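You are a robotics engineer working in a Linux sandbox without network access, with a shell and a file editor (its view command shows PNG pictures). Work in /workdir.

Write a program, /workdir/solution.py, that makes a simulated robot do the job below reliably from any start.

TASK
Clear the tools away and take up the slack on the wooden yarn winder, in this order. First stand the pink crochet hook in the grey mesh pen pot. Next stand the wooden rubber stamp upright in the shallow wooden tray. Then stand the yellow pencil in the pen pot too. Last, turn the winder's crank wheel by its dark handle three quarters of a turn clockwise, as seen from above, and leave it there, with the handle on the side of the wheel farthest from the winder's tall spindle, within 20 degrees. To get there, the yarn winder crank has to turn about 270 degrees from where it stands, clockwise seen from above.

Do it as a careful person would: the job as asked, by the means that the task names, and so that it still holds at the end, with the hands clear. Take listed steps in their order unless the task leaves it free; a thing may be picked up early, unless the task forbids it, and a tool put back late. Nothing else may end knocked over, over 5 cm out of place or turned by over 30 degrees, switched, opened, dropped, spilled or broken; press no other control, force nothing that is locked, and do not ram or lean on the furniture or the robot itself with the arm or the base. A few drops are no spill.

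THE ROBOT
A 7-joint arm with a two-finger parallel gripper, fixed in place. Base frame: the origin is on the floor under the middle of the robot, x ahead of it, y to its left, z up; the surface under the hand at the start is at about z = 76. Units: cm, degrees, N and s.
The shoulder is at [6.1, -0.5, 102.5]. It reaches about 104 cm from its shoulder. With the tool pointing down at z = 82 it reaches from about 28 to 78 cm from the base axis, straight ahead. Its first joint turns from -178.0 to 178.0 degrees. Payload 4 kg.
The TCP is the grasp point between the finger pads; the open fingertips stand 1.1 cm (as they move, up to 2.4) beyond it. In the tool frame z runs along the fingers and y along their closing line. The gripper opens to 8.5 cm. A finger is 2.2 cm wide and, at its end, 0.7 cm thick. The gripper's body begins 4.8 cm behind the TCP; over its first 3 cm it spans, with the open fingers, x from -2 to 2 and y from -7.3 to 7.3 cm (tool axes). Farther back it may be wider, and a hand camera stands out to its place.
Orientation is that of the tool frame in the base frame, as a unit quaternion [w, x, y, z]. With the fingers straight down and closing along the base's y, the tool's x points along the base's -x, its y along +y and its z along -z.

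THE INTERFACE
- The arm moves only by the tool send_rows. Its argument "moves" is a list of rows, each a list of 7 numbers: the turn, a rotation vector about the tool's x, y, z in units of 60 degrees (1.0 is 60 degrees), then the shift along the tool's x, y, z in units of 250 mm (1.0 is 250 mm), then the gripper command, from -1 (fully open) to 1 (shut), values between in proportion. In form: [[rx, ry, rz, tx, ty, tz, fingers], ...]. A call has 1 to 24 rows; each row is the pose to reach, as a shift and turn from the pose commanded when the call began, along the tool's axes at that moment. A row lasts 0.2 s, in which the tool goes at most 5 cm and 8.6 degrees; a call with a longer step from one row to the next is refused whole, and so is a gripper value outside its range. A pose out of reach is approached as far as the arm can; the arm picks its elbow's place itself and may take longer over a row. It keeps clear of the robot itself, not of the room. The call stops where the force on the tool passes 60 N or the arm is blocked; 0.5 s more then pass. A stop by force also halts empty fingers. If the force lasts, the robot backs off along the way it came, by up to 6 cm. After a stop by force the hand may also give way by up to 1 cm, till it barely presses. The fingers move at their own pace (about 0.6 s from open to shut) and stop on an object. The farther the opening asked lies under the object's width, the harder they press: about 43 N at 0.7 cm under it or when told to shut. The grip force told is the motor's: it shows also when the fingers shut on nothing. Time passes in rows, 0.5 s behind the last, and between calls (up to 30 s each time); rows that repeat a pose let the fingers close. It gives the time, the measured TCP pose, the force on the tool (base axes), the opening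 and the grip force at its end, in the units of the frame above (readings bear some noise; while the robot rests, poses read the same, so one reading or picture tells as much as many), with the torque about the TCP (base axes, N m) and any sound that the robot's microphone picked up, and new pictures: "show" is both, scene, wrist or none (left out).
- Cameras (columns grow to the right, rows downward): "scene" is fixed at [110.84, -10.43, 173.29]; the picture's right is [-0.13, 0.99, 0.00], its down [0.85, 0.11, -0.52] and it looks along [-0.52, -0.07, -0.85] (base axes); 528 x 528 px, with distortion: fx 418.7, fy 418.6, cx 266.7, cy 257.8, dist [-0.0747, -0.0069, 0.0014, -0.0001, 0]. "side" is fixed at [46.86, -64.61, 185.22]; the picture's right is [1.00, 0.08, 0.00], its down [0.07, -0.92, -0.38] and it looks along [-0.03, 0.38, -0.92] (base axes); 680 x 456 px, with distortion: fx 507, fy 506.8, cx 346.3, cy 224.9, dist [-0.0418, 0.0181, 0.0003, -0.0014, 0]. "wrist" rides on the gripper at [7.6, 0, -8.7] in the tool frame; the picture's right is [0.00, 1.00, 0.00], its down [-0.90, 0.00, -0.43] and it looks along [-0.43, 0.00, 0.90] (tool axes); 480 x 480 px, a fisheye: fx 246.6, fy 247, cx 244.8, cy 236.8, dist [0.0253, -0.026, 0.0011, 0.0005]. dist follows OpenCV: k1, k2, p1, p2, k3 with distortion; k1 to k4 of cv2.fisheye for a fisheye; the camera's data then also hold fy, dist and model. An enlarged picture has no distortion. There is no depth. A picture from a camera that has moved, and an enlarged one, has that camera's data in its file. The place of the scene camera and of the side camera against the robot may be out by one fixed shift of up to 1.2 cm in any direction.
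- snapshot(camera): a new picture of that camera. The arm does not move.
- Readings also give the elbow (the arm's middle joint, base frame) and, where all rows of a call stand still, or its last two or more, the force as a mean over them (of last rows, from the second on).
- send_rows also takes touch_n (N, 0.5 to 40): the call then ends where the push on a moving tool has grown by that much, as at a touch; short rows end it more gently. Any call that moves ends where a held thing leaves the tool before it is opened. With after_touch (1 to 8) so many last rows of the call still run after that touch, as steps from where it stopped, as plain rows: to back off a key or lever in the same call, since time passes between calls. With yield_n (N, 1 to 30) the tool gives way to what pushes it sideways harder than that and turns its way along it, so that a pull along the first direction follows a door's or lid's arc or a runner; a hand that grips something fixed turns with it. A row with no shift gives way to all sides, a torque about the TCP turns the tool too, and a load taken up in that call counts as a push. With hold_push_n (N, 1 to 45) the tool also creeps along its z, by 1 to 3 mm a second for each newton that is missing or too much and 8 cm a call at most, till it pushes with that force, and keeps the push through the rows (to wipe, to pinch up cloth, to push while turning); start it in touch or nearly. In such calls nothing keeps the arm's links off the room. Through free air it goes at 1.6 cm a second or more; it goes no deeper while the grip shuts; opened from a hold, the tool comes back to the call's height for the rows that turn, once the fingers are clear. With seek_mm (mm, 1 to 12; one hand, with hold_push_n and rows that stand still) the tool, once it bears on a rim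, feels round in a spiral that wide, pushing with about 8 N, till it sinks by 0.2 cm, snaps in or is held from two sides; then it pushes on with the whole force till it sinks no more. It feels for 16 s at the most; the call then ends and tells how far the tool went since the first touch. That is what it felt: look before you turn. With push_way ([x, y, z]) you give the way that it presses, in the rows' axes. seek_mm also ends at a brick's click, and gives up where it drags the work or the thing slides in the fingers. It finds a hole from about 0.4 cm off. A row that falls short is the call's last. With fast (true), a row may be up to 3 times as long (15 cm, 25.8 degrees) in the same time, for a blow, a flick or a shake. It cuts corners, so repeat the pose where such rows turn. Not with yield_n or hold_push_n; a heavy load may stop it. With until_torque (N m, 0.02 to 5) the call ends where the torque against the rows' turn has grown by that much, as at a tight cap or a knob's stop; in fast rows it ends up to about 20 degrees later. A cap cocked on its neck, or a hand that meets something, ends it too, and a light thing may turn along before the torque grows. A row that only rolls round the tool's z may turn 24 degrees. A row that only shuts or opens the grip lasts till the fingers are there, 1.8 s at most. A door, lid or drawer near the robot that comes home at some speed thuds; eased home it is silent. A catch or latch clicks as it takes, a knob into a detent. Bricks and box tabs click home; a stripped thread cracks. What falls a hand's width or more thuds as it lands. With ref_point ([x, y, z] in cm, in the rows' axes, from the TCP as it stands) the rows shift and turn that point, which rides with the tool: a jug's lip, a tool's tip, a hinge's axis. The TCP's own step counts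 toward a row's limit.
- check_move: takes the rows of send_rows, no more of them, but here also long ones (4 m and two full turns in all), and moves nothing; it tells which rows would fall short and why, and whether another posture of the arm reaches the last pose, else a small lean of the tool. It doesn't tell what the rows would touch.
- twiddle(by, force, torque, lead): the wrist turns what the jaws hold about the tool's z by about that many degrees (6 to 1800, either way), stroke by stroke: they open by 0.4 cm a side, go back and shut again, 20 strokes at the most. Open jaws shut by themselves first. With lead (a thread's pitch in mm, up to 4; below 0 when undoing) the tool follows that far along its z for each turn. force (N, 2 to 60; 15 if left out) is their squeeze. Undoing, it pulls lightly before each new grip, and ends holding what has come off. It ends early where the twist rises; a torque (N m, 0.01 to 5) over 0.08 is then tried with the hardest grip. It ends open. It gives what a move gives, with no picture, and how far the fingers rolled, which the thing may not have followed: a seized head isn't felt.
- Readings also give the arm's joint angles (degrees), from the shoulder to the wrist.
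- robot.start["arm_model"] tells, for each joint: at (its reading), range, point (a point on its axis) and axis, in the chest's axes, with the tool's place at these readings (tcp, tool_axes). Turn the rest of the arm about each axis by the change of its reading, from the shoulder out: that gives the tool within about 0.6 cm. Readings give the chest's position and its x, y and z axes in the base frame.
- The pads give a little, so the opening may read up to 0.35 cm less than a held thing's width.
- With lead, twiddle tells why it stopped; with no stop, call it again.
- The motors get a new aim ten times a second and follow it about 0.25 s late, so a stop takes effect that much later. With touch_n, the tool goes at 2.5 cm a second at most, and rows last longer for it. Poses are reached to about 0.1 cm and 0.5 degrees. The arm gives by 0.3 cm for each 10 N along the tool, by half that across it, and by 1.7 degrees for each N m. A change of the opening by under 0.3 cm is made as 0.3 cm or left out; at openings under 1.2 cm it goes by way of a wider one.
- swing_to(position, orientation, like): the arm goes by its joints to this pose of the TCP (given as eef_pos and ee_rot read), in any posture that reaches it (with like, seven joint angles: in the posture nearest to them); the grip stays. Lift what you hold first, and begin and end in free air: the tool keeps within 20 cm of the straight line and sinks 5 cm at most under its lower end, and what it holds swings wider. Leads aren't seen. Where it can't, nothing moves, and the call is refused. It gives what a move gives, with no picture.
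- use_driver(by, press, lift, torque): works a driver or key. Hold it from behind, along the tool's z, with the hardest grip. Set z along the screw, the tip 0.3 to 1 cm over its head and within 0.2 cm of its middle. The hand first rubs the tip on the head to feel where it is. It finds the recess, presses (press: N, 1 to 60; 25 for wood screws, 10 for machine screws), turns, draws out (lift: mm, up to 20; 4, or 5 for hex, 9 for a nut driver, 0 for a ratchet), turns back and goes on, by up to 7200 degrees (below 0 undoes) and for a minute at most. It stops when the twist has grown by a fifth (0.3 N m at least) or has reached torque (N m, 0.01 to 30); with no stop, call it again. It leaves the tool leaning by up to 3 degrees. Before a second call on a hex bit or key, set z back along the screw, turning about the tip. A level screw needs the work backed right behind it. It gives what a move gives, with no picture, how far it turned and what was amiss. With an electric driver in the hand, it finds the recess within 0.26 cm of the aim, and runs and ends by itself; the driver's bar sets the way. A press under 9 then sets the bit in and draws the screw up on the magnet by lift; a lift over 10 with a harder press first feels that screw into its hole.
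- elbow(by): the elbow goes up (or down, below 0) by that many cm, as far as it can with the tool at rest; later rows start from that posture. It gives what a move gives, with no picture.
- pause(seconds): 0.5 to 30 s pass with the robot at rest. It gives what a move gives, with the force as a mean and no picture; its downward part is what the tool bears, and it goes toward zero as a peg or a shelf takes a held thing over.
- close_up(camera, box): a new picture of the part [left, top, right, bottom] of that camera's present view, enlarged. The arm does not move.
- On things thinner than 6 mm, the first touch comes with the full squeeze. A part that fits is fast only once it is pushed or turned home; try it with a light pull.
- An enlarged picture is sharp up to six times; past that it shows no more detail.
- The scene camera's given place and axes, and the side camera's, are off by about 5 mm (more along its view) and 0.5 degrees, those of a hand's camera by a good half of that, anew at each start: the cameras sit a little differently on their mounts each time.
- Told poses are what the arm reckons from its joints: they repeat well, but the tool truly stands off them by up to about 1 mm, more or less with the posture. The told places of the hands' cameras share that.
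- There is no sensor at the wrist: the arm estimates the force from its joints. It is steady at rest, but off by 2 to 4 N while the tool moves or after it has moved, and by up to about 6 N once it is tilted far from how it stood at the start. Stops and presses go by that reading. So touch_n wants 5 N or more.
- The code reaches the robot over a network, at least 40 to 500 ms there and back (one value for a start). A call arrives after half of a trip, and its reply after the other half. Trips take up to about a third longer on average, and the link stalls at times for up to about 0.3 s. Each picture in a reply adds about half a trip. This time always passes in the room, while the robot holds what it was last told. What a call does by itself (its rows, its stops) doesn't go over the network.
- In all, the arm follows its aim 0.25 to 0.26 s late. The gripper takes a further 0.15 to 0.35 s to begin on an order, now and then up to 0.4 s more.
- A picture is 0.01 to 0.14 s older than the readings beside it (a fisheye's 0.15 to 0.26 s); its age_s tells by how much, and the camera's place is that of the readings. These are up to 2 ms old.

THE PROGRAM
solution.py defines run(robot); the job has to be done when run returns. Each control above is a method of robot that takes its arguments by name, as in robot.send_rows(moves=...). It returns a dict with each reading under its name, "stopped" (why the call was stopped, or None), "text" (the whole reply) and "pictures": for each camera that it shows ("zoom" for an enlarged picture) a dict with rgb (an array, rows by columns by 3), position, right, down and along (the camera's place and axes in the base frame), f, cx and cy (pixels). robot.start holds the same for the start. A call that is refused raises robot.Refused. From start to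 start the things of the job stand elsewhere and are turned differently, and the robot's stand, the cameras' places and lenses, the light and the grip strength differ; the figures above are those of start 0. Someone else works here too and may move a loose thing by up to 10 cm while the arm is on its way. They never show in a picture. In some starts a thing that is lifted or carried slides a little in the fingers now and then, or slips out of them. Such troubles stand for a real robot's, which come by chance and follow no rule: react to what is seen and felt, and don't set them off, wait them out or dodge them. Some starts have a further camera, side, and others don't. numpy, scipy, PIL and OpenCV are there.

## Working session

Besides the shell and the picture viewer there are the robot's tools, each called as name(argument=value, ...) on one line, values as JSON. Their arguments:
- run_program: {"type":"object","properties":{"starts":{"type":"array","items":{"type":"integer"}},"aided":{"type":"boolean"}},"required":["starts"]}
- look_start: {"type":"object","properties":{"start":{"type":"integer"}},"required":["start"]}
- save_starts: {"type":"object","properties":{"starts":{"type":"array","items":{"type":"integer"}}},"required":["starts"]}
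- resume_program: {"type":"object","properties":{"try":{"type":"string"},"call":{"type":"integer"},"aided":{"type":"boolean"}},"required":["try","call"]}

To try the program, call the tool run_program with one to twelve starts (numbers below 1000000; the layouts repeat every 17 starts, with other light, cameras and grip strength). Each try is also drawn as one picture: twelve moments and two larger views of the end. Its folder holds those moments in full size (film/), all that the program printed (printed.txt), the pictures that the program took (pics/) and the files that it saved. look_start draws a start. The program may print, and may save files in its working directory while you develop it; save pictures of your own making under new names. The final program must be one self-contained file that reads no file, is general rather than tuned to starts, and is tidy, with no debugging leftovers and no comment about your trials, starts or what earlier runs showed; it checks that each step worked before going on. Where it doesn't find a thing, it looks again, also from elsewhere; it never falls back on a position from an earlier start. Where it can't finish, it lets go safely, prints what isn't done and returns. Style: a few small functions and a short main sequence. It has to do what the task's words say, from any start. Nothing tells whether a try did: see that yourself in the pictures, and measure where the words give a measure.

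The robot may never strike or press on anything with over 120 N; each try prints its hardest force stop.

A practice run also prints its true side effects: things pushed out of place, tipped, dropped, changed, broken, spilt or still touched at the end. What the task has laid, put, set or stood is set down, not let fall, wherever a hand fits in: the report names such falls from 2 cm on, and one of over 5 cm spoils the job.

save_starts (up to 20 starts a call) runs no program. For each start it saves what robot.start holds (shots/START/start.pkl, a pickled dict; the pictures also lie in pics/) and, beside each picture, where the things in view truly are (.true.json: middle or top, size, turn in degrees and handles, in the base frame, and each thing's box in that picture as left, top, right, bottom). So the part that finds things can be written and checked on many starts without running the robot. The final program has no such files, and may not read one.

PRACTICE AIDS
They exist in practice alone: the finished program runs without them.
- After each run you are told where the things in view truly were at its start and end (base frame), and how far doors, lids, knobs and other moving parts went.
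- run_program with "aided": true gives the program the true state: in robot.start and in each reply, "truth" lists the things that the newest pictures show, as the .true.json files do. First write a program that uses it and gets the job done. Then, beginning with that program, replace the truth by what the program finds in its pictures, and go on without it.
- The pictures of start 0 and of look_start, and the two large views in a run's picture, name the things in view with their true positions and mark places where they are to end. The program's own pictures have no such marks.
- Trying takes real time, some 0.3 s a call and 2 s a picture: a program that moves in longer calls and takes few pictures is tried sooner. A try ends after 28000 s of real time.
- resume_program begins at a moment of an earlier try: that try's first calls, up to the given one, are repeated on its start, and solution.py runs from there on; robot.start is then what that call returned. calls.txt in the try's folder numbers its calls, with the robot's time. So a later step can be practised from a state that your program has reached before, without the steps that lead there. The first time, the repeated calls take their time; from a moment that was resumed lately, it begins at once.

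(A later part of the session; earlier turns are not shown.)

View /workdir/runs/031_start85011/film.png

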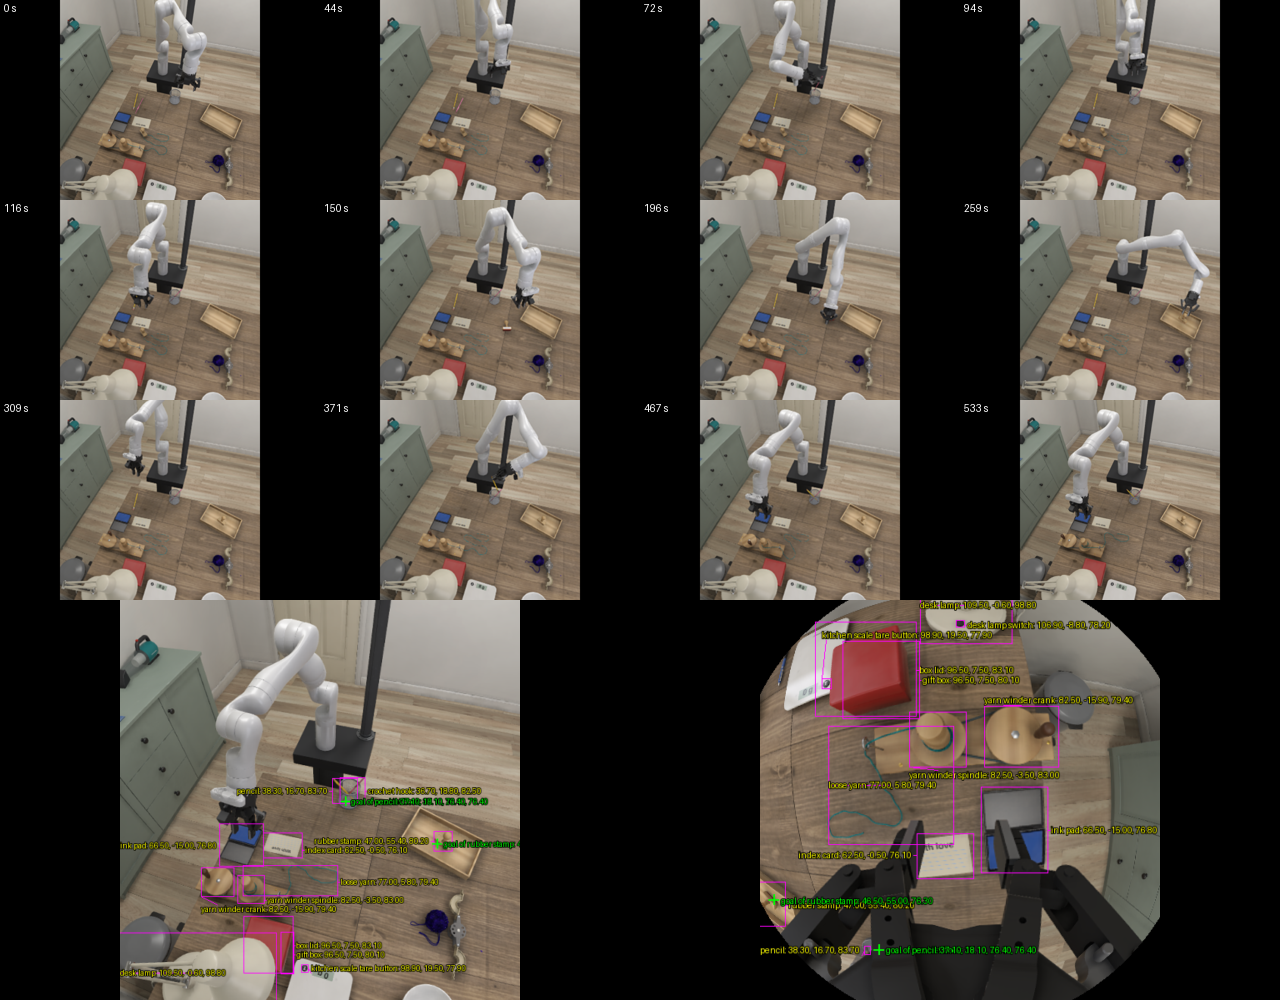

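run_program(starts=[85016,85017,85018,85019,85020])

```text
start 85016: the program ran to its end; ended at 453 s after 170 calls; force stops 0; side effects: none; picture: runs/032_start85016/film.png
truly, at the start (base frame, cm): crochet hook middle [40.9, 23.9, 76.3], turned -94.0 degrees; pot top [56.8, 45.8, 76.4], turned 150.0 degrees; rubber stamp middle [66.7, 15.7, 79.8], turned -96.0 degrees; wooden tray top [41.8, 69.2, 76.3], turned -22.0 degrees; pencil middle [41.7, 0.0, 76.4], turned 20.0 degrees; yarn winder crank middle [77.1, -0.5, 79.4], turned to 0.0 degrees (shut 0.0, open 360.0); pen pot middle [56.8, 45.8, 80.9], turned 150.0 degrees; wooden tray middle [41.8, 69.2, 77.5], turned -22.0 degrees
truly, at the end (base frame, cm): crochet hook middle [56.5, 46.6, 82.5], turned -89.0 degrees; pot top [56.8, 45.7, 76.4], turned 150.0 degrees; rubber stamp middle [41.6, 69.7, 80.2], turned -150.0 degrees; wooden tray top [41.8, 69.2, 76.3], turned -22.0 degrees; pencil middle [57.6, 47.5, 83.7], turned 100.0 degrees; yarn winder crank middle [77.5, -0.9, 79.4], turned to 274.1 degrees (shut 0.0, open 360.0); yarn winder spindle middle [77.5, 11.5, 83.0], turned to 822.2 degrees (shut 0.0, open 360.0); loose yarn middle [72.0, 20.7, 79.4]; ink pad middle [61.5, 0.0, 76.8], turned -90.0 degrees; index card middle [57.5, 14.5, 76.1], turned -87.0 degrees; box lid middle [91.5, 22.5, 83.1], turned -86.0 degrees; gift box middle [91.5, 22.5, 80.1], turned -86.0 degrees; desk lamp middle [104.5, 14.4, 98.8], turned -165.0 degrees; desk lamp switch middle [101.9, 6.3, 78.2], slid to -0.0 (shut 0.0, open 0.2); kitchen scale tare button middle [93.9, 34.5, 77.9], slid to -0.0 (shut 0.0, open 0.2)
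truly, parts that move: yarn winder crank turns from 0 (shut) to 360 (open) degrees: 0 at the start, -3.5 to 274.1 on the way, 274.1 at the end; yarn winder spindle turns from 0 (shut) to 360 (open) degrees: 0 at the start, -10.4 to 822.2 on the way, 822.2 at the end; desk lamp switch slides from 0 (shut) to 2 (open) mm: -0 at the start, -0 to -0 on the way, -0 at the end; kitchen scale tare button slides from 0 (shut) to 2 (open) mm: -0 at the start, -0 to -0 on the way, -0 at the end; cream second upper arch turns from 0 (shut) to 180 (open) degrees: 168 at the start, 168 to 168 on the way, 168 at the end; cream second lower arch turns from 0 (shut) to 180 (open) degrees: 168 at the start, 168 to 168 on the way, 168 at the end; red first upper arch turns from 0 (shut) to 180 (open) degrees: 0 at the start, 0 to 0 on the way, 0 at the end
the rubber stamp slipped out
Done.

start 85017: the program ran to its end; ended at 337 s after 160 calls; force stops 0; side effects: none; picture: runs/032_start85017/film.png
truly, at the start (base frame, cm): crochet hook middle [51.1, -4.5, 76.3], turned 159.0 degrees; pot top [75.1, -30.9, 76.4], turned -29.0 degrees; rubber stamp middle [31.9, -55.9, 79.8], turned 20.0 degrees; wooden tray top [85.3, -9.9, 76.3], turned 156.0 degrees; pencil middle [59.2, -22.4, 76.4], turned -152.0 degrees; yarn winder crank middle [29.5, -47.1, 79.4], turned to 0.0 degrees (shut 0.0, open 360.0); yarn winder spindle middle [41.5, -47.5, 83.0], turned to 0.0 degrees (shut 0.0, open 360.0); ink pad middle [30.0, -31.5, 76.8], turned -180.0 degrees; index card middle [44.5, -27.5, 76.1], turned -177.0 degrees; box lid middle [52.5, -61.5, 83.1], turned -176.0 degrees; loose yarn middle [57.9, -40.7, 77.3]; gift box middle [52.5, -61.5, 80.1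], turned -176.0 degrees; desk lamp middle [44.4, -74.5, 98.8], turned 105.0 degrees; desk lamp switch middle [36.3, -71.9, 78.2], slid to -0.0 (shut 0.0, open 0.2)
truly, at the end (base frame, cm): crochet hook middle [75.6, -31.5, 82.5], turned 117.0 degrees; pot top [75.0, -30.8, 76.4], turned -29.0 degrees; rubber stamp middle [85.1, -9.8, 80.2], turned 150.0 degrees; wooden tray top [85.3, -9.9, 76.3], turned 156.0 degrees; pencil middle [75.2, -32.4, 83.8], turned -52.0 degrees; yarn winder crank middle [29.1, -47.5, 79.4], turned to 272.8 degrees (shut 0.0, open 360.0); yarn winder spindle middle [41.5, -47.5, 83.0], turned to 818.5 degrees (shut 0.0, open 360.0); loose yarn middle [50.8, -42.0, 79.4]; ink pad middle [30.0, -31.5, 76.8], turned -180.0 degrees; index card middle [44.5, -27.5, 76.1], turned -177.0 degrees; box lid middle [52.5, -61.5, 83.1], turned -176.0 degrees; gift box middle [52.5, -61.5, 80.1], turned -176.0 degrees; desk lamp middle [44.4, -74.5, 98.8], turned 105.0 degrees; desk lamp switch middle [36.3, -71.9, 78.2], slid to -0.0 (shut 0.0, open 0.2); kitchen scale tare button middle [64.5, -63.9, 77.9], slid to -0.0 (shut 0.0, open 0.2)
truly, parts that move: yarn winder crank turns from 0 (shut) to 360 (open) degrees: 0 at the start, -0.5 to 272.8 on the way, 272.8 at the end; yarn winder spindle turns from 0 (shut) to 360 (open) degrees: 0 at the start, -1.5 to 818.5 on the way, 818.5 at the end; desk lamp switch slides from 0 (shut) to 2 (open) mm: -0 at the start, -0 to -0 on the way, -0 at the end; kitchen scale tare button slides from 0 (shut) to 2 (open) mm: -0 at the start, -0 to -0 on the way, -0 at the end; cream second upper arch turns from 0 (shut) to 180 (open) degrees: 168 at the start, 168 to 168 on the way, 168 at the end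; cream second lower arch turns from 0 (shut) to 180 (open) degrees: 168 at the start, 168 to 168 on the way, 168 at the end
Done.

start 85018: the program ran to its end; ended at 428 s after 176 calls; force stops 0; side effects: none; picture: runs/032_start85018/film.png
truly, at the start (base frame, cm): crochet hook middle [34.5, 32.7, 76.3], turned 59.0 degrees; pot top [57.7, 58.7, 76.4], turned -17.0 degrees; rubber stamp middle [54.1, 37.5, 79.8], turned 172.0 degrees; wooden tray top [37.1, 70.7, 76.3], turned -57.0 degrees; pencil middle [45.6, 14.6, 76.4], turned -55.0 degrees; yarn winder crank middle [77.1, 9.5, 79.4], turned to 0.0 degrees (shut 0.0, open 360.0); ink pad middle [61.5, 10.0, 76.8], turned -90.0 degrees; index card middle [57.5, 24.5, 76.1], turned -87.0 degrees; yarn winder spindle middle [77.5, 21.5, 83.0], turned to 0.0 degrees (shut 0.0, open 360.0); loose yarn middle [70.7, 37.9, 77.3]
truly, at the end (base frame, cm): crochet hook middle [57.8, 59.7, 82.8], turned 87.0 degrees; pot top [57.7, 58.6, 76.4], turned -17.0 degrees; rubber stamp middle [37.0, 70.6, 80.2], turned -132.0 degrees; wooden tray top [37.1, 70.7, 76.3], turned -57.0 degrees; pencil middle [56.9, 60.2, 83.6], turned 89.0 degrees; yarn winder crank middle [77.5, 9.1, 79.4], turned to 275.1 degrees (shut 0.0, open 360.0); yarn winder spindle middle [77.5, 21.5, 83.0], turned to 825.3 degrees (shut 0.0, open 360.0); loose yarn middle [72.0, 30.7, 79.4]; ink pad middle [61.5, 10.0, 76.8], turned -90.0 degrees; index card middle [57.5, 24.5, 76.1], turned -87.0 degrees; box lid middle [91.5, 32.5, 83.1], turned -86.0 degrees; gift box middle [91.5, 32.5, 80.1], turned -86.0 degrees; desk lamp middle [104.5, 24.4, 98.8], turned -165.0 degrees; desk lamp switch middle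 [101.9, 16.2, 78.2], slid to -0.0 (shut 0.0, open 0.2); kitchen scale tare button middle [93.9, 44.5, 77.9], slid to -0.0 (shut 0.0, open 0.2)
truly, parts that move: yarn winder crank turns from 0 (shut) to 360 (open) degrees: 0 at the start, -2.4 to 275.1 on the way, 275.1 at the end; yarn winder spindle turns from 0 (shut) to 360 (open) degrees: 0 at the start, -7.1 to 825.3 on the way, 825.3 at the end; desk lamp switch slides from 0 (shut) to 2 (open) mm: -0 at the start, -0 to -0 on the way, -0 at the end; kitchen scale tare button slides from 0 (shut) to 2 (open) mm: -0 at the start, -0 to -0 on the way, -0 at the end; cream second upper arch turns from 0 (shut) to 180 (open) degrees: 168 at the start, 168 to 168 on the way, 168 at the end; cream second lower arch turns from 0 (shut) to 180 (open) degrees: 168 at the start, 168 to 168 on the way, 168 at the end
Done.

start 85019: the program ran to its end; ended at 333 s after 152 calls; force stops 0; side effects: none; picture: runs/032_start85019/film.png
truly, at the start (base frame, cm): crochet hook middle [34.0, -27.7, 76.3], turned 144.0 degrees; pot top [84.9, -37.3, 76.4], turned 5.0 degrees; rubber stamp middle [51.1, -47.6, 79.8], turned -21.0 degrees; wooden tray top [89.5, -19.4, 76.3], turned -169.0 degrees; pencil middle [55.8, -21.2, 76.4], turned -81.0 degrees; yarn winder crank middle [34.5, -57.1, 79.4], turned to 0.0 degrees (shut 0.0, open 360.0); index card middle [49.5, -37.5, 76.1], turned -177.0 degrees; ink pad middle [35.0, -41.5, 76.8], turned 180.0 degrees; yarn winder spindle middle [46.5, -57.5, 83.0], turned to 0.0 degrees (shut 0.0, open 360.0); loose yarn middle [62.9, -50.7, 77.3]
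truly, at the end (base frame, cm): crochet hook middle [85.6, -37.8, 82.6], turned 144.0 degrees; pot top [84.9, -37.3, 76.4], turned 5.0 degrees; rubber stamp middle [86.1, -20.0, 80.2], turned 71.0 degrees; wooden tray top [89.5, -19.4, 76.3], turned -169.0 degrees; pencil middle [85.6, -38.8, 83.5], turned 143.0 degrees; yarn winder crank middle [34.0, -57.6, 79.4], turned to 262.4 degrees (shut 0.0, open 360.0); yarn winder spindle middle [46.5, -57.5, 83.0], turned to 787.1 degrees (shut 0.0, open 360.0); loose yarn middle [55.9, -51.9, 79.3]; ink pad middle [35.0, -41.5, 76.8], turned 180.0 degrees; index card middle [49.5, -37.5, 76.1], turned -177.0 degrees; box lid middle [57.5, -71.5, 83.1], turned -176.0 degrees; gift box middle [57.5, -71.5, 80.1], turned -176.0 degrees; desk lamp middle [49.4, -84.5, 98.8], turned 105.0 degrees; desk lamp switch middle [41.2, -81.9, 78.2], slid to -0.0 (shut 0.0, open 0.2); kitchen scale tare button middle [69.5, -73.9, 77.9], slid to -0.0 (shut 0.0, open 0.2)
truly, parts that move: yarn winder crank turns from 0 (shut) to 360 (open) degrees: 0 at the start, 0 to 262.4 on the way, 262.4 at the end; yarn winder spindle turns from 0 (shut) to 360 (open) degrees: 0 at the start, 0 to 787.1 on the way, 787.1 at the end; desk lamp switch slides from 0 (shut) to 2 (open) mm: -0 at the start, -0 to -0 on the way, -0 at the end; kitchen scale tare button slides from 0 (shut) to 2 (open) mm: -0 at the start, -0 to -0 on the way, -0 at the end; cream second upper arch turns from 0 (shut) to 180 (open) degrees: 168 at the start, 168 to 168 on the way, 168 at the end; cream second lower arch turns from 0 (shut) to 180 (open) degrees: 168 at the start, 168 to 168 on the way, 168 at the end
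Done.

start 85020: the program ran to its end; ended at 326 s after 147 calls; force stops 0; side effects: none; picture: runs/032_start85020/film.png
truly, at the start (base frame, cm): crochet hook middle [4.1, -37.2, 76.3], turned -115.0 degrees; pot top [33.8, -42.3, 76.4], turned 51.0 degrees; rubber stamp middle [36.1, -73.7, 79.8], turned -121.0 degrees; wooden tray top [61.5, -47.3, 76.3], turned 170.0 degrees; pencil middle [20.7, -35.7, 76.4], turned -54.0 degrees; yarn winder crank middle [4.5, -72.1, 79.4], turned to 0.0 degrees (shut 0.0, open 360.0); pen pot middle [33.8, -42.3, 80.9], turned 51.0 degrees; wooden tray middle [61.5, -47.3, 77.5], turned 170.0 degrees
truly, at the end (base frame, cm): crochet hook middle [33.2, -43.1, 82.8], turned -134.0 degrees; pot top [33.8, -42.3, 76.4], turned 51.0 degrees; rubber stamp middle [61.5, -47.2, 80.2], turned -72.0 degrees; wooden tray top [61.5, -47.3, 76.3], turned 170.0 degrees; pencil middle [33.6, -44.1, 83.6], turned 50.0 degrees; yarn winder crank middle [4.0, -72.5, 79.4], turned to 272.1 degrees (shut 0.0, open 360.0); yarn winder spindle middle [16.5, -72.5, 83.0], turned to 816.3 degrees (shut 0.0, open 360.0); loose yarn middle [25.8, -67.0, 79.5]; ink pad middle [5.0, -56.5, 76.8], turned 180.0 degrees; index card middle [19.5, -52.5, 76.1], turned -177.0 degrees; box lid middle [27.5, -86.5, 83.1], turned -176.0 degrees; gift box middle [27.5, -86.5, 80.1], turned -176.0 degrees; desk lamp middle [19.4, -99.5, 98.8], turned 105.0 degrees; desk lamp switch middle [11.2, -96.9, 78.2], slid to -0.0 (shut 0.0, open 0.2); pen pot middle [33.8, -42.3, 80.9], turned 51.0 degrees; kitchen scale tare button middle [39.5, -88.9, 77.9], slid to -0.0 (shut 0.0, open 0.2)
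truly, parts that move: yarn winder crank turns from 0 (shut) to 360 (open) degrees: 0 at the start, -4.4 to 272.1 on the way, 272.1 at the end; yarn winder spindle turns from 0 (shut) to 360 (open) degrees: 0 at the start, -13.2 to 816.4 on the way, 816.3 at the end; desk lamp switch slides from 0 (shut) to 2 (open) mm: -0 at the start, -0 to -0 on the way, -0 at the end; kitchen scale tare button slides from 0 (shut) to 2 (open) mm: -0 at the start, -0 to -0 on the way, -0 at the end; cream second upper arch turns from 0 (shut) to 180 (open) degrees: 168 at the start, 168 to 168 on the way, 168 at the end; cream second lower arch turns from 0 (shut) to 180 (open) degrees: 168 at the start, 168 to 168 on the way, 168 at the end
Done.
```

```bash
cd /workdir && md5sum solution.py solution_v8.py && python3 -c "import ast;ast.parse(open('solution.py').read());print('parses')" && wc -l solution.py && grep -nE "\bopen\(|pickle|imread|np\.load|truth|imwrite" solution.py || echo "no file access or truth use"
```

```text
aef298e17ee5d2c70a1c68fc674f6b48  solution.py
aef298e17ee5d2c70a1c68fc674f6b48  solution_v8.py
parses
1009 solution.py
no file access or truth use
```

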